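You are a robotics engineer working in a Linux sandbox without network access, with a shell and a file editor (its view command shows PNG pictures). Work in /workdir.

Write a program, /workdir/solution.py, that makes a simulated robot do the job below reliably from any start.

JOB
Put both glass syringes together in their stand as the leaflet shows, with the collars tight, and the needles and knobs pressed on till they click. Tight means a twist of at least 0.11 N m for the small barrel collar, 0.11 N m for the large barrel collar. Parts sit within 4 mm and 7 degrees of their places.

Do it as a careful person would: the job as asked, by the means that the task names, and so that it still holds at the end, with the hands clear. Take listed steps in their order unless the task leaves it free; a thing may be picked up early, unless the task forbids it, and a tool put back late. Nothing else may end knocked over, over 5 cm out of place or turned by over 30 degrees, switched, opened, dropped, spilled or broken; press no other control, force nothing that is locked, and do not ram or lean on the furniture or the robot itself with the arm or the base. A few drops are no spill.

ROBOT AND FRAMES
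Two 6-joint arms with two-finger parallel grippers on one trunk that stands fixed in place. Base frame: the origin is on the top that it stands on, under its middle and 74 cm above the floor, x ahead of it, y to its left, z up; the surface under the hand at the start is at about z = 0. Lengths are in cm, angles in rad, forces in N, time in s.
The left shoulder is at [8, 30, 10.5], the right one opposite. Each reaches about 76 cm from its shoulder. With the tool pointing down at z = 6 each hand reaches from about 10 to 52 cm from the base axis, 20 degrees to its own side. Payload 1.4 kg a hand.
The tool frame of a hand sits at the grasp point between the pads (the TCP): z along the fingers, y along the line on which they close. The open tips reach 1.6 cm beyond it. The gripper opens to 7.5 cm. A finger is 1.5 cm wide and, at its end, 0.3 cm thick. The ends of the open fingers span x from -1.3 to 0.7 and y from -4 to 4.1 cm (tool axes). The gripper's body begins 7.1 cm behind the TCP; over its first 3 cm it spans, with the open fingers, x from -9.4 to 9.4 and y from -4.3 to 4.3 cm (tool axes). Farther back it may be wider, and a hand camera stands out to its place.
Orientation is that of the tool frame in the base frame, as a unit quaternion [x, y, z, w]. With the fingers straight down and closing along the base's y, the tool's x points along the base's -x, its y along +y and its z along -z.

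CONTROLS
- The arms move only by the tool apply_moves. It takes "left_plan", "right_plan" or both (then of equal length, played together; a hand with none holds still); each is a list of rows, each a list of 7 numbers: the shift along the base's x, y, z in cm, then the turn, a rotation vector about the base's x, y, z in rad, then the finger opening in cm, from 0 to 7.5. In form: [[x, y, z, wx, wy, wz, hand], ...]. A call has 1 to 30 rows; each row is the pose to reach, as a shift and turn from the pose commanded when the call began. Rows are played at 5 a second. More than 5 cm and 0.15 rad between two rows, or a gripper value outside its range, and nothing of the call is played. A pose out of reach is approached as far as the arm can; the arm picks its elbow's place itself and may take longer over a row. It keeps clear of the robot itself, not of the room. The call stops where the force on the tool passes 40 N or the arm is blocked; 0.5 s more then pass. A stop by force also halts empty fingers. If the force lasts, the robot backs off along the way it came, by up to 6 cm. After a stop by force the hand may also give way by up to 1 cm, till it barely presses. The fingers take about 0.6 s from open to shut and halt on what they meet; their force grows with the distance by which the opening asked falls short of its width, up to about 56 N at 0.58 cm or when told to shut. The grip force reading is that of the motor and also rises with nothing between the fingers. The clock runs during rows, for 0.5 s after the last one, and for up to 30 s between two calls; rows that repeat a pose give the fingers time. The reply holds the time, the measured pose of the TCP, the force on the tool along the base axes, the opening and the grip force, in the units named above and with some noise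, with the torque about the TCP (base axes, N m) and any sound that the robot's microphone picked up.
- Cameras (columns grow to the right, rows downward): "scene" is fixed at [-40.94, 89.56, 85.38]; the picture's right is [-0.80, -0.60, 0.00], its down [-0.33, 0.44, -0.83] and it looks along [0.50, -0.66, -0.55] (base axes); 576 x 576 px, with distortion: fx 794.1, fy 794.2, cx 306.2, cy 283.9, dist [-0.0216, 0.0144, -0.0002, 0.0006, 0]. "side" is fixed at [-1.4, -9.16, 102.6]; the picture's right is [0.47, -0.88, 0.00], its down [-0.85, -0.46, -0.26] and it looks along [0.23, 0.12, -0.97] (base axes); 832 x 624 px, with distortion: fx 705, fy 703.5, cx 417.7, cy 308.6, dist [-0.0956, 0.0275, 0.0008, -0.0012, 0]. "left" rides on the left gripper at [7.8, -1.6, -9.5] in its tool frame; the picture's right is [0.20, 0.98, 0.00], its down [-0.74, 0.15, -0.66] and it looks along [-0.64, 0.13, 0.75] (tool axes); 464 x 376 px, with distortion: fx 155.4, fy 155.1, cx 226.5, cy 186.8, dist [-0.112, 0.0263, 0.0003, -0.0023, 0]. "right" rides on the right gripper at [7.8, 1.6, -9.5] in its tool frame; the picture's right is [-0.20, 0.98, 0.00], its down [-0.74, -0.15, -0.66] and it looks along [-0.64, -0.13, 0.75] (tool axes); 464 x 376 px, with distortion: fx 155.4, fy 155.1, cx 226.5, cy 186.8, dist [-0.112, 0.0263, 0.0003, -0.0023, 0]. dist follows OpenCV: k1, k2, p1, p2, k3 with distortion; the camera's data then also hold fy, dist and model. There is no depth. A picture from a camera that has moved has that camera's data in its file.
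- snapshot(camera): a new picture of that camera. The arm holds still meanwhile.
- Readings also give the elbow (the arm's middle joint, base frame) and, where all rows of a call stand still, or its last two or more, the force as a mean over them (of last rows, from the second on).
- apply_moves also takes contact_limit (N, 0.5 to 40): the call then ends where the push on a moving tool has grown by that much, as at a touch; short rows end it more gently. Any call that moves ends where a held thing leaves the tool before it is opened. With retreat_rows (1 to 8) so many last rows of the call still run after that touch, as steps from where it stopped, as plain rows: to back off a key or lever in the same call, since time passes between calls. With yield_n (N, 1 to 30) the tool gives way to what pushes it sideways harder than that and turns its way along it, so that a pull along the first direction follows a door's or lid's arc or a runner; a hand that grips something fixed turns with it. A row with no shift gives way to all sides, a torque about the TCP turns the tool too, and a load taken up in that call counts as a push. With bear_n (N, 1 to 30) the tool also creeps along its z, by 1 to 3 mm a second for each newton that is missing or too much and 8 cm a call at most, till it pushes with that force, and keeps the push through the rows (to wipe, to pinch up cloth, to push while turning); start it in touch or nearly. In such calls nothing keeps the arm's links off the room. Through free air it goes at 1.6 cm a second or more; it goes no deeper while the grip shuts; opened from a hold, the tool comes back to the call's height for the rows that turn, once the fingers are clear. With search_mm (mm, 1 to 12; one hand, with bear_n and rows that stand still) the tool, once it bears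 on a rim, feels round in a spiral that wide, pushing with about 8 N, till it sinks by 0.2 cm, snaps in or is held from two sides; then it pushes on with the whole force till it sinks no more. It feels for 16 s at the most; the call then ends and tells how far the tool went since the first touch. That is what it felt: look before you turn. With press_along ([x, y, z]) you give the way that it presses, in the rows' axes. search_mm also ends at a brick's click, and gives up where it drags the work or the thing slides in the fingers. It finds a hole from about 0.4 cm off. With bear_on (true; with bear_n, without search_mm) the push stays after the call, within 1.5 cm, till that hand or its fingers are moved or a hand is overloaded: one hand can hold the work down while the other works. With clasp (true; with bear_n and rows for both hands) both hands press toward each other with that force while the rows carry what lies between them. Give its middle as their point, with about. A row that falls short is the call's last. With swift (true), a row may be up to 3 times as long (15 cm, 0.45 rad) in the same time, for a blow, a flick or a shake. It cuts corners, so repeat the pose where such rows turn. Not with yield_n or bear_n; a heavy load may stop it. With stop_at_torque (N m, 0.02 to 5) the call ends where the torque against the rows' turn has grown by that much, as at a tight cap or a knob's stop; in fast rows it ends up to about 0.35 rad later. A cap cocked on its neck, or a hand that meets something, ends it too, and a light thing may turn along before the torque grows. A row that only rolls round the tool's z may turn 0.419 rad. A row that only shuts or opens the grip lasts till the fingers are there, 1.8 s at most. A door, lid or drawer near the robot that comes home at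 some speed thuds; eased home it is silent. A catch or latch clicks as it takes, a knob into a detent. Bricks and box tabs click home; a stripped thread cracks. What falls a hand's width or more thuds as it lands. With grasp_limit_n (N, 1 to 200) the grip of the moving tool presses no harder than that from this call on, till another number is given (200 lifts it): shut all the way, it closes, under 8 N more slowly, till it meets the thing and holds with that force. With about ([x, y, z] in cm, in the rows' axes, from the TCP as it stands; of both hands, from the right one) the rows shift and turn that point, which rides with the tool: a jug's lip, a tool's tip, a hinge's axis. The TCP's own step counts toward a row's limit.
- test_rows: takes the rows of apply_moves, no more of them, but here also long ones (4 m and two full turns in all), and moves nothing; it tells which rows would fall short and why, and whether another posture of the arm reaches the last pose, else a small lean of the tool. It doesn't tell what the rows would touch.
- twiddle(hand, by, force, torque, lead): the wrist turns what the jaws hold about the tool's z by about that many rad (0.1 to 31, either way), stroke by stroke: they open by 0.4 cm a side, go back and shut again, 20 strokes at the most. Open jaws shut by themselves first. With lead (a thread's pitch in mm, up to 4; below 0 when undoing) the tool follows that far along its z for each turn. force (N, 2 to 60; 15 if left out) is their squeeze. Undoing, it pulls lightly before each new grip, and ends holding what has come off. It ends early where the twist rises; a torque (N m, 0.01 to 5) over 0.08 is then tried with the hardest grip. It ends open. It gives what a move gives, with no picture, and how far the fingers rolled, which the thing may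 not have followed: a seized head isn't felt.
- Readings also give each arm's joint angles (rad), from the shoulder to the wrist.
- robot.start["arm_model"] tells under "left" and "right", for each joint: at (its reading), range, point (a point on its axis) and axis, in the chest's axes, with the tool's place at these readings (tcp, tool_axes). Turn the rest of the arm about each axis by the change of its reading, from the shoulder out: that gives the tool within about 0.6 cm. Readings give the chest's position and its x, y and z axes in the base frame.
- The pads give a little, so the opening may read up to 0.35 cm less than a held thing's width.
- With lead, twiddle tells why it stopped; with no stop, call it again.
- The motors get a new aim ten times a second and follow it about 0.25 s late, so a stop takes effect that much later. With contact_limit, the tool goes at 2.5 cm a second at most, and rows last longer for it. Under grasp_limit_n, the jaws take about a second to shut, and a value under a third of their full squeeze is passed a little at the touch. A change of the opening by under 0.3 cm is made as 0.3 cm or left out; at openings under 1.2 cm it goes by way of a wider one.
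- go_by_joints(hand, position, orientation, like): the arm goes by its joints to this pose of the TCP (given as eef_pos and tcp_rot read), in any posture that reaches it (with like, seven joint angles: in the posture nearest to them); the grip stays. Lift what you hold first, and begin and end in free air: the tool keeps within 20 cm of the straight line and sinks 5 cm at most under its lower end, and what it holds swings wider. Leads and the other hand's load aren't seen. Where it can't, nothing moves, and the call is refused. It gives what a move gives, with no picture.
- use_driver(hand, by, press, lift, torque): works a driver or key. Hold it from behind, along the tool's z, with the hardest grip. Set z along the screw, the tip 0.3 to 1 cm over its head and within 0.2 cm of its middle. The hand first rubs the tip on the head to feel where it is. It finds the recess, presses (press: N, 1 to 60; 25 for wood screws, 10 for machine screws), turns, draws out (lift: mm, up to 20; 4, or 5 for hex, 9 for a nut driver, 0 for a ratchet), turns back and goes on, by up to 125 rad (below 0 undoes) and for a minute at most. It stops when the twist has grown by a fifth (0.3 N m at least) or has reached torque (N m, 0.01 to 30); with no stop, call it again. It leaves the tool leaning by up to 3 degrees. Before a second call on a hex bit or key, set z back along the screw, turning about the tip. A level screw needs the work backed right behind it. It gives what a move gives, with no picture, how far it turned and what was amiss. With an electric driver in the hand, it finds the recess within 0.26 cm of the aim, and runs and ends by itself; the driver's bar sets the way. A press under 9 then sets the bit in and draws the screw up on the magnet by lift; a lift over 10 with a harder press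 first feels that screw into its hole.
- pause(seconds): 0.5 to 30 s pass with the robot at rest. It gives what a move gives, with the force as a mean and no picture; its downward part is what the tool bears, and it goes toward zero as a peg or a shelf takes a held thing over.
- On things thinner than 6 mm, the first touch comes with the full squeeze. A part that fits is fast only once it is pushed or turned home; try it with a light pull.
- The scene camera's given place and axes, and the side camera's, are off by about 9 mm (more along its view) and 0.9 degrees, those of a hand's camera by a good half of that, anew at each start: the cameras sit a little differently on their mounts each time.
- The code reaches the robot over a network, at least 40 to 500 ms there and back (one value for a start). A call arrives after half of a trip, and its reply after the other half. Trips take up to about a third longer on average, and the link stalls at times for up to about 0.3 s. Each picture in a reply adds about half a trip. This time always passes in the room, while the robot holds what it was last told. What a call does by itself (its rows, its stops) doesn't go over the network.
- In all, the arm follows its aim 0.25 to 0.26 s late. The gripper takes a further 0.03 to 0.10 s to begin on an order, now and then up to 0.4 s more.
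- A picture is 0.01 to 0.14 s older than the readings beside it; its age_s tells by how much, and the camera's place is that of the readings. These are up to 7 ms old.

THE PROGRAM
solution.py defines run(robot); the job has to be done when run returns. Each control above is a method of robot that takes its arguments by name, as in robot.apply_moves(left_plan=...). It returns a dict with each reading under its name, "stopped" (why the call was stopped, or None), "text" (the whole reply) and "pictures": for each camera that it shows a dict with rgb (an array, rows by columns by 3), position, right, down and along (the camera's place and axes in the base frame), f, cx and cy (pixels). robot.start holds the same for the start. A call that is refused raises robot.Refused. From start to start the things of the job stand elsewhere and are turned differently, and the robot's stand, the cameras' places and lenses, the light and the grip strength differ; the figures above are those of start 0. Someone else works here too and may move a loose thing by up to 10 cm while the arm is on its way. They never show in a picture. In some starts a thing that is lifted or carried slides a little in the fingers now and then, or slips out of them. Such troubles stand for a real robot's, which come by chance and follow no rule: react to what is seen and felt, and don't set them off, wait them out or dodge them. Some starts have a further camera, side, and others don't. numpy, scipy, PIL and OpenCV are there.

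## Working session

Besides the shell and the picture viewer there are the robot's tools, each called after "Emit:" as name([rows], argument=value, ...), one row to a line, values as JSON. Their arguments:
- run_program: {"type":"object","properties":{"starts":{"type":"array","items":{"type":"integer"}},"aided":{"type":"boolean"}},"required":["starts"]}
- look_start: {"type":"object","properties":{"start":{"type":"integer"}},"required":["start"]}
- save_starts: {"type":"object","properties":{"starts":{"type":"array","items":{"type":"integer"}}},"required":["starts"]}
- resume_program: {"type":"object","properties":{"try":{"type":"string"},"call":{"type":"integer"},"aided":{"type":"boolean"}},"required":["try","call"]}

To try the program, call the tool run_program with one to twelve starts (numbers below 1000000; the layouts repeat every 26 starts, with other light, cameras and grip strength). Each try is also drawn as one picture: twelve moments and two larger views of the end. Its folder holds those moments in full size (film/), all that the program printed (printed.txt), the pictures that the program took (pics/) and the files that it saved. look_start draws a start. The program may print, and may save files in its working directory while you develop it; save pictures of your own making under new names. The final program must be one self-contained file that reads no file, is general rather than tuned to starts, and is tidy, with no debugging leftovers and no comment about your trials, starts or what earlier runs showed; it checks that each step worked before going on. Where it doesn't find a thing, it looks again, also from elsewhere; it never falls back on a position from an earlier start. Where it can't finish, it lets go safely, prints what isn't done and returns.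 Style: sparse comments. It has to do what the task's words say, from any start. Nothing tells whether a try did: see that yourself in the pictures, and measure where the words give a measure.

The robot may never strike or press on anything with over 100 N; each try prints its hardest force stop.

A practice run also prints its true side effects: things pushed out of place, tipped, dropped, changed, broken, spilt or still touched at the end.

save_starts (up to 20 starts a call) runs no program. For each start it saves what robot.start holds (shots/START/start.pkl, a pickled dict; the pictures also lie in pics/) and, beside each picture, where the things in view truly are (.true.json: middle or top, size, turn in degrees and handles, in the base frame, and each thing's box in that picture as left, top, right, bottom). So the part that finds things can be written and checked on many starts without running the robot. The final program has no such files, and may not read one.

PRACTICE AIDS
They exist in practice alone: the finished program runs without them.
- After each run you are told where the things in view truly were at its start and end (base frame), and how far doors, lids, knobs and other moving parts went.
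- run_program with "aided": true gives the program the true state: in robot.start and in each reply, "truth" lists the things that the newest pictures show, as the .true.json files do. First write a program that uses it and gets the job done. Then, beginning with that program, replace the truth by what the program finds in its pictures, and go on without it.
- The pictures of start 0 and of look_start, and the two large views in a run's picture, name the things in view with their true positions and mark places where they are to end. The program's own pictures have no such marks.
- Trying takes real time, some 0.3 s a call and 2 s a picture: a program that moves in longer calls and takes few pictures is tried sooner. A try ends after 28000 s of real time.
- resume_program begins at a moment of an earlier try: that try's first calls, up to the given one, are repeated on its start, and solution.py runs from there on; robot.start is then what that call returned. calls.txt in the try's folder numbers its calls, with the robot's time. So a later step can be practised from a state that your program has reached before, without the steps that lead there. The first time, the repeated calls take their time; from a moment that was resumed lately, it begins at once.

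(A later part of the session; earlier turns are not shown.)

```bash
cd /workdir; cat src/f_rig.py src/h_hands.py
```

```text
# ---------------------------------------------------------------- moving and looking

def row_between(a, b):
    return np.r_[b[0] - a[0], log_rot(b[1] @ a[1].T)]


class Rig:
    def __init__(self, robot):
        self.robot, self.belief = robot, Belief()
        self.arms = {hand: Arm(hand, self.belief, robot.start) for hand in SIDE}
        self.scene = Scene(self.belief, min(self.arms['right'].pose()[0][1] - 9, -42))
        self.sounds, self.watchers = [], []
        self.random = np.random.default_rng(0)

    def play(self, arm, rows, **options):
        """Plays rows of shift and turn; returns why they were stopped, if they were."""
        before = forward(arm.hand, arm.motors)
        plan = [[*map(float, row), float(arm.opening)] for row in rows]
        try:
            reply = self.robot.apply_moves(**{arm.hand + '_plan': plan}, **options)
        except self.robot.Refused as refusal:
            raise Trouble('a move was refused: %s' % refusal)
        for each in self.arms.values():
            each.read(reply)
        if reply.get('heard'):
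            self.sounds.append(str(reply['heard']))
        stopped = reply.get('stopped') or ('out of reach' if 'out of reach' in reply['text'] else None)
        arm.push = np.zeros(6) if stopped else arm.push + rows[-1] - row_between(before, forward(arm.hand, arm.motors))
        if arm.held and ('left the tool' in (stopped or '') or arm.width < arm.grip_width - .3):
            raise Dropped('the %s left the fingers' % self.lose(arm).name)
        return stopped

    def lose(self, arm):
        """A part that falls while it is still in its hole is back at home; any other has to be looked for."""
        part, home = arm.held, arm.held.home
        foot = part.point(-self.scene.overhang(part))
        arm.held, arm.load = None, NO_LOAD
        if home and norm((foot - home.point(0, part.home_x))[:2]) < 1.5 and foot[2] < home.height + 3:
            part.seat(home, part.home_z, part.home_x, spread_of(.1, .1, 3), 1)
        else:
            part.put(None, foot * [1, 1, 0], np.eye(3), np.zeros(6))
            part.found, part.ever_found = False, True
        return part

    def grip(self, arm, opening, force=200):
        arm.opening = opening
        self.play(arm, np.zeros((1, 6)), grasp_limit_n=force)

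    def follow(self, arm, links, pace, **options):
        """Goes through link angles from where the arm is, by at most pace cm a row."""
        motors = arm.to_motors(links)
        motors[-1] = arm.to_motors(links[-1], arm.play_at(motors[-1, 0]))
        motors = np.vstack([arm.motors, motors])
        p, R = forward(arm.hand, motors)
        turn = np.maximum(norm(log_rot(R[1:] @ np.swapaxes(R[:-1], 1, 2))), .8 * abs(np.diff(motors, axis=0)).max(1))
        s = np.r_[0, np.cumsum(np.maximum(norm(np.diff(p, axis=0)) / pace, turn / min(.125, .06 * pace)) + 1e-6)]
        n = math.ceil(s[-1]) + (s[-1] > 2)
        steps = np.minimum(1, .5 * np.minimum(np.arange(n) + 1, n - np.arange(n)))
        marks = np.cumsum(steps) / steps.sum() * s[-1]
        p, R = forward(arm.hand, np.array([np.interp(marks, s, angle) for angle in motors.T]).T)
        poses = list(zip(p, R)) + [(p[-1], R[-1])]
        origin = forward(arm.hand, arm.motors)
        for i in range(0, len(poses), 30):
            chunk = poses[i:i + 30]
            stopped = self.play(arm, [row_between(origin, pose) for pose in chunk], **options)
            if stopped:
                return stopped
            origin = chunk[-1]
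        return None

    def line(self, arm, p, R=None, pace=1.5, within=None):
        """Straight move through free air, repeated until the TCP is within so many cm."""
        R = arm.pose()[1] if R is None else R
        for _ in range(7 if within else 1):
            p0, R0 = arm.pose()
            t = np.linspace(0, 1, 2 + int(norm(p - p0) + 20 * norm(log_rot(R @ R0.T))))[1:, None]
            links = arm.reach(p0 + t * (p - p0), Rotation.from_rotvec(t * log_rot(R @ R0.T)).as_matrix() @ R0)
            if arm.leeway(links).min() < -.03:
                raise Trouble('a straight move is out of reach')
            stopped = self.follow(arm, links, pace)
            if stopped:
                raise Trouble(stopped)
            if within and norm(arm.pose()[0] - p) < within:
                break
        if norm(arm.pose()[0] - p) > 1.2:
            raise Trouble('the %s hand fell short' % arm.hand)

    def nudge(self, arm, p, R, more=np.zeros(6)):
        """One short move by what the TCP lacks of the pose, and more."""
        row = row_between(forward(arm.hand, arm.motors), arm.aimed(p, R)) + more
        n = math.ceil(max(norm(row[:3]) / .8, norm(row[3:]) / .05, .1))
        stopped = self.play(arm, np.linspace(0, 1, n + 1)[1:, None] * row)
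        if stopped:
            raise Trouble(stopped)

    def space(self, arm, soft=(), without=(), alone=False):
        other = None if alone else self.arms[OTHER[arm.hand]].spheres()
        return Space(arm, self.scene.solids(without), other, soft)

    def vias(self, arm, ends, n):
        p, R = arm.pose(np.array(ends))
        near = [arm.reach(p + rise * UP - back * R[..., 2] * [1, 1, 0], R) for rise in (0, 3, 7, 12) for back in (0, 6, 14)][1:]
        u = self.random.uniform
        turn, r = -SIDE[arm.hand] * u(-.6, 1.7, n), u(18, 46, n)
        high = pivot(arm.hand) + np.c_[r * np.cos(turn), r * np.sin(turn), u(8, 28, n)]
        return np.vstack(near + [arm.reach(high, aim(turn + u(-.7, .7, n), u(.3, 1.3, n)))])

    def travel(self, arm, goal, room=2.5, may_ask=True):
        """Planned move to the link angles goal; the other hand makes way if it has to."""
        other = self.arms[OTHER[arm.hand]]
        if arm.leeway(goal) < 0:
            raise Trouble('a pose is out of the %s hand\'s reach' % arm.hand)
        if may_ask:
            self.make_way(arm, goal[None])
        for n, share in ((90, 1), (260, .6)):
            way = self.space(arm).route(arm.links, goal, self.vias(arm, (arm.links, goal), n), room * share)
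            if way:
                break
            if may_ask and not other.held:
                self.park(other)
        else:
            arm.shunned.append(goal)
            raise Trouble('no clear way for the %s hand' % arm.hand)
        links = np.vstack([np.linspace(a, b, 3 + int(abs(b - a).max() / .03))[1:] for a, b in zip(way, way[1:])])
        stopped = self.follow(arm, links, 2.6 if arm.held else 3.6)
        if stopped or norm(arm.pose()[0] - arm.pose(goal)[0]) > 2:
            arm.shunned.append(goal)
            raise Trouble('the %s hand was held up: %s' % (arm.hand, stopped))

    def make_way(self, arm, links):
        other = self.arms[OTHER[arm.hand]]
        if not other.held and mutual_gap(arm.spheres(links), other.spheres()).min() < 3:
            self.park(other)

    def park(self, arm):
        """Raises the hand over its own side of the table."""
        turn, r, z = np.array(list(itertools.product(SIDE[arm.hand] * vec(.6, .3, 0, -.2), (24, 29), (25, 29)))).T
        links = arm.reach(pivot(arm.hand) * [1, 1, 0] + np.c_[r * np.cos(turn), r * np.sin(turn), z], aim(turn, 45 * DEG))
        best = links[np.argmax(np.minimum(self.space(arm).gap(links), 4) + SIDE[arm.hand] * turn - .01 * r)]
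        if abs(best - arm.links).max() > .1:
            self.travel(arm, best, may_ask=False)

    def unfold(self):
        """Leans both arms back from where they start, clear of whatever stands on the table."""
        for arm in self.arms.values():
            self.follow(arm, arm.links - np.linspace(.1, 1, 10)[:, None] * vec(0, .45, 0, 0, 0, 0), 3)
            self.park(arm)


# ---------------------------------------------------------------- picking up and putting in

Grasp = collections.namedtuple('Grasp', 'point depth tilts')
GRASPS = {'barrel': Grasp(vec(0, 0, .2), 3.0, (30, 36, 42, 50, 60)),
          'plunger': Grasp(vec(0, 0, .4), 2.5, (30, 36, 42, 50, 60)),
          'collar': Grasp(vec(.1, 0, .9), 1.08, (22, 27, 33, 40, 46)),
          'knob': Grasp(vec(.1, 0, .9), 1.25, (22, 27, 33, 40, 46))}
AWKWARD_TILTS = (22, 10, 0, -10, -18, -25, 33, 46)
HEADINGS = np.arange(0, 360, 7.5) * DEG
ASIDE = [(0, 0), (0, 0), (.13, 0), (-.13, 0), (0, .12), (0, -.12), (.26, 0), (-.26, 0), (0, .24), (0, -.24), (.4, 0), (-.4, 0)]
# A place for a part's foot, the height it comes down from, what it may touch, how hard it presses, what hangs under it.
Station = collections.namedtuple('Station', 'foot lift soft force below', defaults=(0, 0))
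# The point `tip` up a part's axis is to pass the point z, x of a holder.
Gate = collections.namedtuple('Gate', 'part tip holder z x', defaults=(0,))


def width(part):
    barrel = 2 * BARREL_RADIUS[part.size]
    return {'barrel': barrel, 'plunger': .5, 'collar': barrel + .8, 'knob': 2.4}[part.kind]


def fits(arm, part):
    return -.28 < arm.width - width(part) < .1


def grip_height(part, tilt, spare=0.0):
    """Where on the part's axis the grasp point lies when the fingertips reach their depth under its top."""
    grasp = GRASPS[part.kind]
    tips = max(x * math.sin(tilt) + z * math.cos(tilt) for x, z in ((-.6, 1.6), (.45, 1.6), (.85, 1.2)))
    return part.height - grasp.depth + spare + tips + (aim(0, tilt) @ grasp.point)[2]


def hold_of(arm):
    """The hand's tilt against the held part, and how high on it the grasp point lies."""
    (p, R), (foot, axes) = arm.pose(), arm.held.frame()
    x, _, z = -axes[:, 2] @ R
    return math.atan2(x, z), (p + R @ GRASPS[arm.held.kind].point - foot) @ axes[:, 2]


def heading_of(R):
    return math.atan2(-R[0, 1], R[1, 1])


class Hands(Eyes):
    def names(self, thing):
        return [t.name for t in self.scene.family(thing)]

    def rate(self, arm, part, tilt, height, station):
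        """Best score and tool axes for holding the part at a station."""
        point, R = GRASPS[part.kind].point, aim(HEADINGS, tilt)
        p = station.foot + (height + vec(0, station.lift))[:, None, None] * UP - R @ point
        links = arm.reach(p, np.broadcast_to(R, p.shape + (3,)))
        load = np.array([(*(point + (z - height) * aim(0, tilt)[2]), part.solids[:, 6].max() if z > 0 else .4)
                         for z in np.arange(.5 - station.below, part.height)])
        gap = self.space(arm, station.soft, self.names(part), alone=True).gap(links, width(part) + 2, load).min(0)
        score = 1.5 * np.minimum(gap, 2) - arm.dislike(links).max(0)
        if station.force:
            pressing = np.nan_to_num(links[0] + arm.give(links[0], station.foot, station.force))
            score -= arm.dislike(pressing) + 4 * np.maximum(1.2 - own_gap(arm.hand, arm.to_motors(pressing)), 0)
        score[gap < .3] = -50
        return score.max(), R[score.argmax()]

    def plan(self, part, stations, tilts=None):
        """Picks the hand, its grip height and its axes at each station; without tilts, for the grip that it has."""
        if tilts is None:
            grips = [(part.parent, *hold_of(part.parent), 0)]
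        else:
            grips = [(arm, tilt, grip_height(part, tilt), .25 * rank) for arm in self.arms.values()
                     for rank, tilt in enumerate(vec(*tilts) * DEG)]
        best = -30, None
        for arm, tilt, height, cost in grips:
            scores, turns = zip(*[self.rate(arm, part, tilt, height, station) for station in stations])
            score = (min(scores) + np.mean(scores)) / 2 - cost
            if min(scores) > -30 and score > best[0]:
                best = score, (arm, height, turns)
        if best[1] is None:
            raise NoRoom('no hand has room to move the ' + part.name)
        note('plan', part.name, best[1][0].hand, best[0], [(math.asin(-R[2, 0]) / DEG, heading_of(R) / DEG) for R in best[1][2]])
        return best[1]

    def fetch(self, part, *stations):
        """Gets the part into a hand that can take it to the stations; returns the hand and its axes at each."""
        if isinstance(part.parent, Arm):
            try:
                arm, _, turns = self.plan(part, stations)
                return arm, *turns
            except NoRoom:
                self.put_back(part.parent, *stations)
        try:
            arm, *turns = self.pick(part, stations, GRASPS[part.kind].tilts)
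        except NoRoom:
            if part.parent:
                raise
            self.set_down(self.pick(part, (), AWKWARD_TILTS)[0], *stations)
            arm, *turns = self.pick(part, stations, GRASPS[part.kind].tilts)
        return arm, *turns

    def source(self, part):
        """The station at which a part is lifted out."""
        below = self.scene.overhang(part)
        if part.parent is None:
            return Station(part.point(0), 5, ['table'])
        top = part.parent.point(part.parent.height)[2]
        return Station(part.point(0), max(top - part.point(-below)[2] + 2, 4.5), self.names(part.root) + ['table'], 0, below)

    def glide(self, arm, goal, rises, within=.04, at_most=.4):
        """Comes down to goal(0) by these heights over it, and corrects until the TCP is there."""
        rest = arm.push[2]
        for rise in list(rises) + [0] * 6:
            p, R = goal(rise)
            miss = p - arm.pose()[0]
            if rise == 0 and norm(miss[:2]) < within and abs(miss[2]) < .1 and norm(log_rot(R @ arm.pose()[1].T)) < .008:
                break
            self.nudge(arm, p, R)
            if rest - arm.push[2] > 1.1:
                self.ease(arm, rest)
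                raise Blocked('the %s hand met something' % arm.hand)
        miss = goal(0)[0] - arm.pose()[0]
        note('   glide miss', miss, log_rot(goal(0)[1] @ arm.pose()[1].T) / DEG, 'lag', rest - arm.push[2])
        if norm(miss) > at_most:
            self.ease(arm, rest)
            raise Blocked('the %s hand does not get to its place' % arm.hand)

    def ease(self, arm, rest):
        """Takes back what the hand has been asked to go down beyond where it is."""
        self.nudge(arm, *arm.pose(), np.r_[0, 0, max(rest - arm.push[2], 0), 0, 0, 0])

    def close_on(self, arm, part):
        self.grip(arm, 0, 20)
        self.grip(arm, 0)
        note('   width', arm.width)
        return fits(arm, part)

    def pick(self, part, stations, tilts):
        grasp, source = GRASPS[part.kind], self.source(part)
        arm, height, (R, *turns) = self.plan(part, (source, *stations), tilts)

        def goal(rise):
            return part.point(height) + rise * UP - R @ grasp.point, R

        self.grip(arm, width(part) + 2)
        self.make_way(arm, arm.reach(*goal(0))[None])
        self.travel(arm, arm.reach(*goal(min(source.lift, 6))))
        self.observe([arm], part)
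        self.line(arm, *goal(grasp.depth + 1))
        self.observe([arm], part)
        self.glide(arm, goal, (1.8, .8, .3), .06)
        if not self.close_on(arm, part):
            twin = self.scene[OTHER[part.size] + ' ' + part.kind]
            if part.parent is twin.parent is None and fits(arm, twin):
                part.swap(twin)
            else:
                part.root.found = False
            self.let_go(arm, grasp.depth + 2)
            raise Trouble('the fingers did not close on the ' + part.name)
        self.take(arm, part, height)
        self.raise_part(arm, source.lift, source.lift - 1.5 if part.home else 0)
        return arm, *turns

    def take(self, arm, part, height):
        """Believes the part centred between the fingers."""
        (p, R), (foot, axes), grip = arm.pose(), part.frame(), part.point(height)
        part.home = part.parent
        if part.home:
            part.home_x, _, part.home_z = part.home.local(foot)
            self.jostle(part.home)
        across = R[:, 1]
        up = unit(axes[:, 2] - across * (axes[:, 2] @ across))
        grip = grip - across * ((grip - p) @ across)
        part.put(arm, grip - height * up, np.c_[np.cross(across, up), across, up], vec(.17, .03, .1, .3 * DEG, 1.2 * DEG, 0), height)
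        arm.held, arm.grip_width = part, arm.width
        self.weigh(arm)

    def jostle(self, thing):
        thing.root.wander(.17)

    def raise_part(self, arm, lift, careful):
        """Straight up, the first cm in small corrected steps."""
        p, R = arm.pose()
        for rise in np.arange(.4, careful, .7):
            self.nudge(arm, p + rise * UP, R)
        self.line(arm, p + lift * UP, R, pace=.9)

    def let_go(self, arm, rise, spare=1.6):
        arm.held, arm.load = None, NO_LOAD
        self.grip(arm, min(arm.width + spare, 7.5))
        p, R = arm.pose()
        self.nudge(arm, p + .6 * UP, R)
        self.line(arm, p + rise * UP, R)

    def withdraw(self, arm):
        """Opens empty fingers a little and takes the hand straight out into free air."""
        if not arm.held and arm.opening == 0:
            self.grip(arm, min(arm.width + 1.6, 7.5))
        p, R = arm.pose()
        level = R[2, 2] > -.45 and not arm.held
        way = np.arange(14)[:, None] * (.15 * UP - R[:, 2] if level else UP)
        far = np.argmax(np.minimum(self.space(arm, alone=True).gap(arm.reach(p + way, R), leeway=0), 1.8))
        if far and level:
            self.line(arm, p + way[far], R)
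        elif far:
            self.raise_part(arm, far, far - 1.5 if arm.held else 1)

    def through(self, arm, R, gate, aside=np.zeros(3)):
        """For a height over the gate: the TCP's pose, near the axes R, at which the held part stands upright there."""
        def goal(rise):
            p0, R0 = arm.pose()
            level = exp_rot(np.cross(R @ R0.T @ arm.held.frame()[1][:, 2], UP)) @ R
            place = gate.holder.point(gate.z, gate.x) + aside + rise * UP
            return place - level @ R0.T @ (gate.part.point(gate.tip) - p0), level
        return goal

    def present(self, arm, R, gate, depth, above=2.2):
        """Brings the held part over a gate, and the other hand to where it sees both from the side."""
        other, goal = self.arms[OTHER[arm.hand]], self.through(arm, R, gate)
        stroke = np.array([arm.reach(*goal(rise)) for rise in np.linspace(above, -depth, 4)])
        self.make_way(arm, stroke)
        self.travel(arm, arm.reach(*goal(above)))
        self.watchers = [arm]
        self.observe(self.watchers, gate.holder)
        points = np.array([gate.holder.point(gate.z, gate.x), gate.part.point(gate.tip)])
        try:
            self.face(points, [other], [points[0] - arm.lens(arm.links)[0]], keep_clear=np.vstack(arm.spheres(stroke)))
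            self.watchers = [other, arm]
        except Trouble as trouble:
            note('no side view:', trouble)
        self.observe(self.watchers, gate.holder)

    def lower(self, arm, goal, depth, step, strain):
        """Goes down from goal(0) by steps, until it is this deep or lags by strain cm. Returns how deep it got."""
        rest, got = arm.push[2], goal(0)[0][2] - arm.pose()[0][2]
        trace = []
        while got < depth - .03 and rest - arm.push[2] < strain:
            self.nudge(arm, *goal(-got - min(step, depth - got + .1)))
            got = goal(0)[0][2] - arm.pose()[0][2]
            trace.append('%.2f/%.2f(%.0f;%.2f)' % (got, rest - arm.push[2], arm.force[2], norm((goal(-got)[0] - arm.pose()[0])[:2])))
        note('   lower', *trace)
        if got < depth - .03:
            self.ease(arm, rest)
        return got

    def enter(self, arm, R, gate, depth, offsets=ASIDE):
        """Passes a tip this deep through a gate; where it is stopped, looks again and tries a little aside."""
        for offset in offsets:
            goal = self.through(arm, R, gate, rot(2, heading_of(R)) @ vec(*offset, 0))
            try:
                self.glide(arm, lambda rise: goal(rise + .25), (.5,))
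                if self.lower(arm, goal, depth, .2, .8) > depth - .15:
                    return goal
            except Blocked as trouble:
                note('   ', trouble)
            note('   stopped at the gate', offset)
            self.raise_part(arm, 1.2, 1)
            self.observe(self.watchers, gate.holder)
        raise Trouble('the %s does not go into the %s' % (gate.part.name, gate.holder.name))

    def put_in(self, arm, R, gate, rest):
        """Sinks the held part through the gate till its foot rests at that height of the holder, and lets go."""
        part, full = gate.part, gate.z - gate.tip - rest
        goal = self.enter(arm, R, gate, min(.5, full - .1))
        self.lower(arm, goal, full - .3, .5, 1.1)
        if abs(self.lower(arm, goal, full + .5, .25, .55) - full) > .35:
            raise Trouble('the %s does not go home in the %s' % (part.name, gate.holder.name))
        part.seat(gate.holder, rest, gate.x, spread_of(.04, .08, 1), gate.tip + .6)
        self.jostle(gate.holder)
        self.let_go(arm, 5)

    def put_back(self, arm, *stations):
        """Returns the held part to its holder, or to a free place on the table."""
        part = arm.held
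        if part.home is None:
            return self.set_down(arm, *stations)
        below = self.scene.overhang(part)
        lift = part.home.height - part.home_z + below + 2.2
        _, _, (R,) = self.plan(part, [Station(part.home.point(part.home_z, part.home_x), lift, self.names(part.home.root), 0, below)])
        self.return_to(arm, R, part.home, part.home_z, part.home_x)

    def return_to(self, arm, R, holder, z, x):
        """Puts the held barrel or plunger into a hole of a block or the stand."""
        part, *hanging = self.scene.family(arm.held)
        gate = Gate(part, NOZZLE * (part.kind == 'barrel'), holder, holder.height, x)
        if hanging:
            self.present(arm, R, Gate(hanging[0], 0, holder, holder.height, x), 9)
            self.enter(arm, R, Gate(hanging[0], 0, holder, BRIDGE_TOP, x), .6)
        else:
            self.present(arm, R, gate, 2.2, 2 + gate.tip)
        self.put_in(arm, R, gate, z)

    def set_down(self, arm, *stations):
        """Stands the held part on a free spot from where a hand can take it to the stations."""
        part = arm.held
        solids = np.vstack([s for name, s in self.scene.solids().items() if name != 'table'] + [ROBOT_FEET])
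        room = np.minimum(solid_gaps(TABLE_CELLS + UP, solids).min(1), 7) - .12 * norm(TABLE_CELLS - [30, 20 * SIDE[arm.hand], 0])
        for _ in range(20):
            spot = Station(TABLE_CELLS[room.argmax()], 5, ['table'])
            room[norm(TABLE_CELLS - spot.foot) < 6] = -99
            with contextlib.suppress(NoRoom):
                self.plan(part, (spot, *stations), GRASPS[part.kind].tilts)
                _, _, (R,) = self.plan(part, [spot])
                break
        else:
            raise NoRoom('no free spot for the ' + part.name)
        goal = self.through(arm, R, Gate(part, 0, Spot(spot.foot), 0))
        self.travel(arm, arm.reach(*goal(4)))
        self.observe([arm])
        self.line(arm, *goal(1.2))
        self.lower(arm, goal, 1, .25, .55)
        part.put(None, part.point(0) * [1, 1, 0], np.eye(3), spread_of(.2, 0, 0))
        self.let_go(arm, 5)

    def press(self, arm, goal, tip, deepest, force):
        """Presses straight down ever harder till a click, and eases off. Tells if it clicked."""
        rest, drift, heard = arm.push.copy(), np.zeros(6), len(self.sounds)

        def bear(push):
            links, point = arm.links, arm.held.point(tip)
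            arm.strain = joint_torques(arm.hand, links, point, push * UP)[1:5]
            p, R = goal(arm.pose()[0][2] - goal(0)[0][2])
            here = forward(arm.hand, arm.motors)
            drift[:] += .4 * row_between(here, arm.aimed(p, R))
            bent = row_between(here, forward(arm.hand, arm.motors + arm.give(links, point, push)))
            self.nudge(arm, p, R, rest + bent + drift - arm.push)
            miss = goal(0)[0] - arm.pose()[0]
            note('     press %d: %.2f (%.0f; %.2f; %.1f)' % (push, miss[2], arm.force[2], norm(miss[:2]), norm(log_rot(R @ arm.pose()[1].T)) / DEG))
            return norm(miss[:2]) < .6 and miss[2] < deepest

        def clicked():
            return any('snap' in sound or 'click' in sound for sound in self.sounds[heard:])

        try:
            for push in range(3, force + 1, 3):
                if not bear(push) or clicked():
                    break
            bear(push / 2)
            bear(0)
        except Dropped:
            raise
        except Trouble as trouble:
            note('   press ended:', trouble)
            self.ease(arm, rest[2])
        finally:
            arm.strain = np.zeros(4)
        return clicked()

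    def click_on(self, arm, R, gate, lead_in, depth, forces):
        """Presses the held part on to a push fit that it enters freely by lead_in, once for each force."""
        for attempt, force in enumerate(forces):
            self.glide(arm, lambda rise: self.through(arm, R, gate)(rise + .9), (), .15)
            self.observe(self.watchers, gate.holder)
            goal = self.enter(arm, R, gate, lead_in, ASIDE[attempt + (attempt > 0):])
            self.lower(arm, goal, depth + .3, .2, .5)
            if self.press(arm, goal, gate.tip, depth + .8, force):
                return
            self.raise_part(arm, depth + 1.2, 2)
        raise Trouble('the %s did not click on to the %s' % (gate.part.name, gate.holder.name))
```

```bash
cd /workdir; cat src/a_kin.py src/i_job.py dev/hook.py
```

```text
"""Assembles two glass syringes in their stand with two arms and their hand cameras (cm, rad, N)."""
import collections
import contextlib
import copy
import functools
import itertools
import math

import cv2
import numpy as np
from scipy.linalg import block_diag
from scipy.sparse.csgraph import dijkstra
from scipy.spatial.transform import Rotation

DEG = math.pi / 180
UP = np.array([0.0, 0.0, 1.0])
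SIDE = {'left': 1, 'right': -1}
OTHER = {'left': 'right', 'right': 'left', 'small': 'large', 'large': 'small'}


class Trouble(Exception):
    """A step did not work; it may be tried again."""


class Blocked(Trouble):
    """A hand met something on its way."""


class NoRoom(Trouble):
    """No posture fits."""


class Dropped(Trouble):
    """The held part left the fingers."""


def note(*words):
    pass


def truly(collar):
    pass


# ---------------------------------------------------------------- geometry

def vec(*x):
    return np.array(x, float)


def norm(v):
    return np.linalg.norm(v, axis=-1)


def unit(v):
    return v / (norm(v)[..., None] + 1e-12)


def wrap(a):
    return (a + math.pi) % (2 * math.pi) - math.pi


def exp_rot(w):
    return cv2.Rodrigues(np.asarray(w, float))[0]


def log_rot(R):
    return Rotation.from_matrix(R).as_rotvec()


def rot(axis, angle):
    """Rotation about a base axis; angle may be an array."""
    c, s = np.cos(angle), np.sin(angle)
    i, j = (axis + 1) % 3, (axis + 2) % 3
    R = np.zeros(np.shape(angle) + (3, 3))
    R[..., axis, axis] = 1
    R[..., i, i] = R[..., j, j] = c
    R[..., j, i], R[..., i, j] = s, -s
    return R


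DOWN = np.diag([-1.0, 1.0, -1.0])


def aim(heading, tilt):
    """Tool axes with the fingers tilted from straight down toward a heading, closing level."""
    return rot(2, heading) @ rot(1, -np.asarray(tilt)) @ DOWN


# ---------------------------------------------------------------- arm kinematics

UPPER_ARM, FOREARM, WRIST_LINK, ELBOW_BEND = 26.403, 25.224, 7.398, 0.2402
TOOL = vec(4.4, 0, 16.631)
JOINT_LOW = {'left': vec(-3.019, -1.536, .035, -1.536, -1.536, -2.059),
             'right': vec(-2.583, -1.536, .035, -1.536, -1.536, -2.059)}
JOINT_HIGH = {'left': vec(2.583, 2.059, 3.054, 1.536, 1.536, 2.059),
              'right': vec(3.019, 2.059, 3.054, 1.536, 1.536, 2.059)}


def pivot(hand):
    return vec(6, 30 * SIDE[hand], 10.5)


def bearing(hand, p):
    return np.arctan2(p[..., 1] - pivot(hand)[1], p[..., 0] - pivot(hand)[0])


def chain(hand, q):
    """Shoulder, elbow, forearm end, wrist centre, TCP, tool axes and wrist-link axes."""
    turn = rot(2, q[..., 0])
    shoulder = pivot(hand) + 2 * turn[..., 0]
    elbow = shoulder + UPPER_ARM * (turn @ rot(1, q[..., 1]))[..., 2]
    fore = elbow + FOREARM * (turn @ rot(1, q[..., 1] + q[..., 2] - ELBOW_BEND))[..., 2]
    link = turn @ rot(1, q[..., 1] + q[..., 2] + q[..., 3] - math.pi)
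    wrist = fore - WRIST_LINK * link[..., 2]
    R = link @ rot(0, q[..., 4]) @ rot(2, q[..., 5]) @ DOWN
    return shoulder, elbow, fore, wrist, wrist + R @ TOOL, R, link


def forward(hand, q):
    return chain(hand, q)[4:6]


def inverse(hand, p, R):
    """Elbow-up joint angles, NaN where out of reach."""
    w = p - R @ TOOL - pivot(hand)
    turn = np.arctan2(w[..., 1], w[..., 0])
    M = rot(2, -turn) @ R @ DOWN
    pitch = np.arctan2(M[..., 0, 2], M[..., 2, 2])
    r = np.hypot(w[..., 0], w[..., 1]) - 2 + WRIST_LINK * np.sin(pitch)
    z = w[..., 2] + WRIST_LINK * np.cos(pitch)
    k = (r * r + z * z - UPPER_ARM ** 2 - FOREARM ** 2) / (2 * UPPER_ARM * FOREARM)
    bend = np.arccos(np.where(abs(k) < 1, k, np.nan))
    lift = np.arctan2(r, z) - np.arctan2(FOREARM * np.sin(bend), UPPER_ARM + FOREARM * k)
    elbow = bend + ELBOW_BEND
    return np.stack([turn, lift, elbow, pitch + math.pi - lift - elbow,
                     np.arcsin(np.clip(-M[..., 1, 2], -1, 1)), np.arctan2(M[..., 1, 0], M[..., 1, 1])], -1)


# ---------------------------------------------------------------- the job

class Job(Wrists):
    def __init__(self, robot):
        super().__init__(robot)
        self.checked = set()

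    def parts(self, size):
        return [self.scene[size + ' ' + kind] for kind in ('barrel', 'needle', 'plunger', 'collar', 'knob')]

    def sleeve(self, size, below=0.0):
        stand = self.scene['stand']
        return Station(stand.point(BARREL_SEAT, SLOT[size]), 5.4 + below + (below == 0) * .4, ['stand'], 0, below)

    def seat_barrel(self, size):
        barrel, needle = self.parts(size)[:2]
        arm, R = self.fetch(barrel, self.sleeve(size, NEEDLE_OUT * (needle.parent is barrel)))
        self.return_to(arm, R, self.scene['stand'], BARREL_SEAT, SLOT[size])
        self.observe([arm], barrel)

    def fit_needle(self, size):
        barrel, needle = self.parts(size)[:2]
        block = self.scene['needle block']
        arm, R, _ = self.fetch(barrel, Station(needle.point(NEEDLE_OUT), 6, self.names(block), 27, NEEDLE_OUT),
                               self.sleeve(size, NEEDLE_OUT))
        gate = Gate(barrel, 0, needle, NEEDLE_LENGTH)
        self.present(arm, R, gate, 1)
        self.click_on(arm, R, gate, -.1, NEEDLE_LENGTH - NEEDLE_OUT, (21, 27, 33))
        x, _, z = block.local(needle.point(0))
        needle.seat(barrel, -NEEDLE_OUT, 0, spread_of(.03, .1, 1.5), NEEDLE_LENGTH)
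        self.weigh(arm)
        self.jostle(block)
        self.raise_part(arm, 6, 4)
        if self.shown_better(self.observe(self.watchers), needle, block, z, x):
            raise Trouble('the needle stayed in its block')

    def fit_plunger(self, size):
        barrel, _, plunger = self.parts(size)[:3]
        full = barrel.height - PLUNGER_SEAT
        arm, R = self.fetch(plunger, Station(barrel.point(PLUNGER_SEAT), full + 2.2, self.names(barrel) + ['stand']))
        gate = Gate(plunger, 0, barrel, barrel.height)
        self.present(arm, R, gate, full)
        self.put_in(arm, R, gate, PLUNGER_SEAT)
        self.observe([arm], plunger)

    def place_collar(self, size):
        barrel, _, plunger, collar, _ = self.parts(size)
        rest = barrel.height - COLLAR_REST
        arm, R = self.fetch(collar, Station(barrel.point(rest), 6, self.names(barrel)))
        self.present(arm, R, Gate(collar, 0, plunger, plunger.height), 3.5)
        self.enter(arm, R, Gate(collar, .9, plunger, plunger.height), .6)
        self.put_in(arm, R, Gate(collar, 0, barrel, barrel.height), rest)
        collar.screwed = 0
        self.observe([arm], collar)

    def tighten_collar(self, size):
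        barrel, _, _, collar, _ = self.parts(size)
        self.screw(barrel, collar)

    def fit_knob(self, size):
        barrel, _, plunger, _, knob = self.parts(size)
        rest = plunger.height - KNOB_DEPTH
        arm, R = self.fetch(knob, Station(plunger.point(rest), 4, self.names(barrel), 27))
        gate = Gate(knob, 0, plunger, plunger.height)
        self.present(arm, R, gate, 1)
        self.click_on(arm, R, gate, .55, KNOB_DEPTH, (30, 33))
        knob.seat(plunger, rest, 0, spread_of(.03, .15, 1.5), .5)
        self.jostle(barrel)
        self.let_go(arm, 3.5)
        self.observe([arm], knob)

    def open_steps(self):
        """What is still to do, in the leaflet's order."""
        steps = [(-1, self.survey)] * (not self.surveyed)
        for size in SIZES:
            barrel, needle, plunger, collar, knob = self.parts(size)
            seated = barrel.parent is self.scene['stand']
            steps += [(0, self.seat_barrel, size)] * (not seated and (needle.parent is barrel or barrel.home is not self.scene['stand']))
            steps += [(1, self.fit_needle, size)] * (needle.parent is not barrel)
            steps += [(2, self.fit_plunger, size)] * (plunger.parent is not barrel)
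            steps += [(3, self.place_collar, size)] * (collar.parent is not barrel)
            steps += [(4, self.tighten_collar, size)] * (not collar.fast)
            steps += [(5, self.fit_knob, size)] * (knob.parent is not plunger)
            steps += [(6, self.check, size)] * (size not in self.checked)
        return [step[1:] for step in sorted(steps, key=lambda step: step[0])]

    def recover(self):
        """Brings both hands clear, with whatever they still hold."""
        for arm in sorted(self.arms.values(), key=lambda arm: arm.pose()[1][2, 2]):
            self.withdraw(arm)

    def check(self, size):
        """Looks at a finished syringe once more."""
        barrel, _, _, collar, knob = self.parts(size)
        arm = self.face(np.array([barrel.point(4.5), knob.point(1)]), self.arms.values(), steep=True)
        self.observe([arm], barrel, collar, knob)
        if barrel.frame()[1][2, 2] < math.cos(6 * DEG):
            print('The %s syringe leans in its sleeve.' % size)
        self.checked.add(size)

    def work(self):
        failures, troubled = collections.Counter(), False
        while self.open_steps():
            step, *args = self.open_steps()[0]
            try:
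                if troubled:
                    troubled = False
                    self.recover()
                if self.surveyed:
                    self.find_missing()
                step(*args)
                self.finished(title(step, *args))
            except Trouble as trouble:
                print('%s: %s' % (title(step, *args), trouble))
                failures[title(step, *args)] += 1
                troubled = True
                if failures[title(step, *args)] > 5:
                    return

    def leave(self):
        """Puts down what a hand still holds and takes both hands clear."""
        with contextlib.suppress(Trouble):
            self.recover()
        for arm in self.arms.values():
            for action in (self.put_back, self.set_down, self.put_back, self.set_down):
                with contextlib.suppress(Trouble):
                    if arm.held:
                        action(arm)
        for arm in list(self.arms.values()) * 2:
            with contextlib.suppress(Trouble):
                self.withdraw(arm)
                self.park(arm)

    def finished(self, name):
        pass


def title(step, *args):
    return ' '.join([step.__name__.replace('_', ' ')] + ['(%s)' % arg for arg in args])


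def run(robot):
    job = Job(robot)
    try:
        job.work()
    finally:
        job.leave()
        print('Not done: ' + ', '.join(title(*step) for step in job.open_steps()) if job.open_steps() else 'Both syringes are assembled.')


# ================================================================ development hooks
import sys, pickle, time, os, traceback
sys.path.insert(0, '/workdir/dev')
from base import guard
np.set_printoptions(precision=2, suppress=True, linewidth=250)
CFG = __CFG__
DEV = dict(calls=0, t=0, truth={}, log=open('log.txt', 'w', buffering=1), done=[])


def fmt(w):
    if isinstance(w, (float, np.floating)): return '%.2f' % w
    if isinstance(w, (list, tuple)): return '[' + ' '.join(map(fmt, w)) + ']'
    return str(w)


def note(*words):
    DEV['log'].write('[%d %.0fs] ' % (DEV['calls'], DEV['t']) + ' '.join(map(fmt, words)) + '\n')


_print = print
def print(*a):
    note('PRINT', *a); _print(*a)


class Proxy:
    def __init__(s, r): s.r, s.start, s.Refused = r, r.start, r.Refused
    def __getattr__(s, name):
        def call(**k):
            rep = getattr(s.r, name)(**k)
            DEV['calls'] += 1; DEV['t'] = rep.get('t', DEV['t'])
            if rep.get('truth'): DEV['truth'] = rep['truth']
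            if rep.get('stopped') or rep.get('heard'): note('   !!', rep.get('stopped'), rep.get('heard'))
            if 'would meet' in rep.get('text', '') or 'fell short' in rep.get('text', '') or 'out of reach' in rep.get('text', ''): note('   !! text', [l for l in rep['text'].split('\n') if 'reach' in l or 'short' in l])
            if DEV['calls'] > CFG.get('max_calls', 4000): raise SystemExit
            return rep
        return call


def true_of(thing):
    key = {'collar': thing.size + ' barrel collar', 'barrel': thing.size + ' syringe barrel', 'plunger': thing.size + ' syringe plunger', 'needle': 'syringe needle', 'knob': 'thumb knob'}.get(thing.kind, thing.name)
    T = [t for t in DEV['truth'] if key in t['name']]
    return min(T, key=lambda t: norm(vec(*t['centre']) - thing.point(thing.height / 2))) if T else None


def truly(collar):
    T = [true_of(t) for t in (collar.parent, collar)]
    return [T[0]['yaw'], T[1]['yaw'], T[1]['centre'][2]] if all(T) else ''


def dump(job, f):
    r, job.robot = job.robot, None
    pickle.dump((job, DEV['calls']), open(f, 'wb')); job.robot = r


_observe, _fit_standing, _play = Eyes.observe, Eyes.fit_standing, Rig.play
def fit_standing(self, views):
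    for v in views: v.smooth_ = v.__dict__.pop('smooth')
    keep = self.first; self.first = None
    r, self.robot = self.robot, None
    smooth = [v.__dict__.pop('smooth_') for v in views]
    pickle.dump((self, views, DEV['truth']), open('o%04d.pkl' % DEV['calls'], 'wb'))
    self.first, self.robot = keep, r
    for v, s in zip(views, smooth): v.smooth = s
    DEV['views'] = views
    return _fit_standing(self, views)
Eyes.fit_standing = fit_standing


def observe(self, arms, *needed):
    DEV['views'] = []
    try:
        return _observe(self, arms, *needed)
    finally:
        for k, view in enumerate(DEV['views']):
            things = [t for t in self.scene.known() if t.kind != 'leaflet']
            out = []
            for t, s in zip(things, self.scene.support(view, things)):
                if len(s) <= 8 or norm(t.point(0) - view.eye) > 28: continue
                key = true_of(t)
                out.append('%s%s %.2f/%d' % (t.name[0], t.kind[:3], s.mean(), len(s)) + (' %s' % (t.point(t.height / 2) - key['centre']).round(1) + ('t%d' % key['tilt'] if key['tilt'] % 180 else '') if key else ''))
            note('   see', view.arm.hand, ' | '.join(out).replace('  ', ' ').replace('[ ', '['))
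            im = cv2.resize((255 * (view.rgb[..., ::-1] / 255.) ** .8).astype(np.uint8), None, fx=3, fy=3, interpolation=cv2.INTER_CUBIC)
            for P, _ in self.scene.edges(view, things):
                for u in view.project(P): cv2.circle(im, tuple(np.round(((u + .5) * 3 - .5) * 8).astype(int).tolist()), 8, (0, 0, 255), -1, cv2.LINE_AA, 3)
            cv2.imwrite('o%04d%s.jpg' % (DEV['calls'], view.arm.hand[0]), im[::-1, ::-1])
Eyes.observe = observe


def play(self, arm, rows, **options):
    part = arm.held
    try:
        return _play(self, arm, rows, **options)
    finally:
        if part is not None and DEV['truth']:
            key = true_of(part)
            if key:
                d = vec(*key['centre']) - arm.pose()[0]
                last = DEV.get('inhand')
                if last and last[0] is part and last[2] == DEV['calls'] - 1 and (abs(d[2] - last[1][2]) > .3 or abs(key['tilt'] - last[3]) > 2) and np.abs(np.array(rows)[:, 3:]).max() < .1 or arm.held is None:
                    note('   SLIP?', part.name, 'rel', last and last[1], d, 'tilt', key['tilt'], 'centre', key['centre'], 'width', arm.width)
                DEV['inhand'] = part, d, DEV['calls'], key['tilt']
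Rig.play = play


def finished(self, name):
    DEV['done'].append(name); note('=== DONE', name)
    dump(self, 'ck%04d.pkl' % DEV['calls'])
    if CFG.get('until') == name: raise SystemExit
Job.finished = finished


def run(robot):
    guard(CFG.get('guard', 5000)); t0 = time.time()
    if __name__ not in sys.modules:
        import types; m = types.ModuleType(__name__); m.__dict__.update(globals()); sys.modules[__name__] = m
    if CFG.get('resume'):
        class U(pickle.Unpickler):
            def find_class(s, m, n): return globals()[n] if n in globals() and not m.startswith(('numpy', 'scipy', 'builtins', 'collections', 'copyreg')) else super().find_class(m, n)
        job, DEV['calls'] = U(open(CFG['resume'], 'rb')).load(); job.robot = Proxy(robot)
        job.__dict__.setdefault('checked', set()); job.__dict__.setdefault('surveyed', True)
        for name, shape in shapes().items():
            t = job.scene[name]; t.opaque, t.solids = np.array(shape[0], float), np.array(shape[0] + shape[1], float); t.__dict__.setdefault('undone', False)
    else:
        job = Job(Proxy(robot))
    try:
        exec(CFG.get('do', 'job.work(); job.leave(); print([title(*s) for s in job.open_steps()])'))
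    except SystemExit: pass
    except Trouble as e: print('Not finished:', e)
    except Exception: print(traceback.format_exc()[-900:])
    print('done', len(DEV['done']), DEV['done'][-1:], 'calls', DEV['calls'], 'real %.0f' % (time.time() - t0))
```

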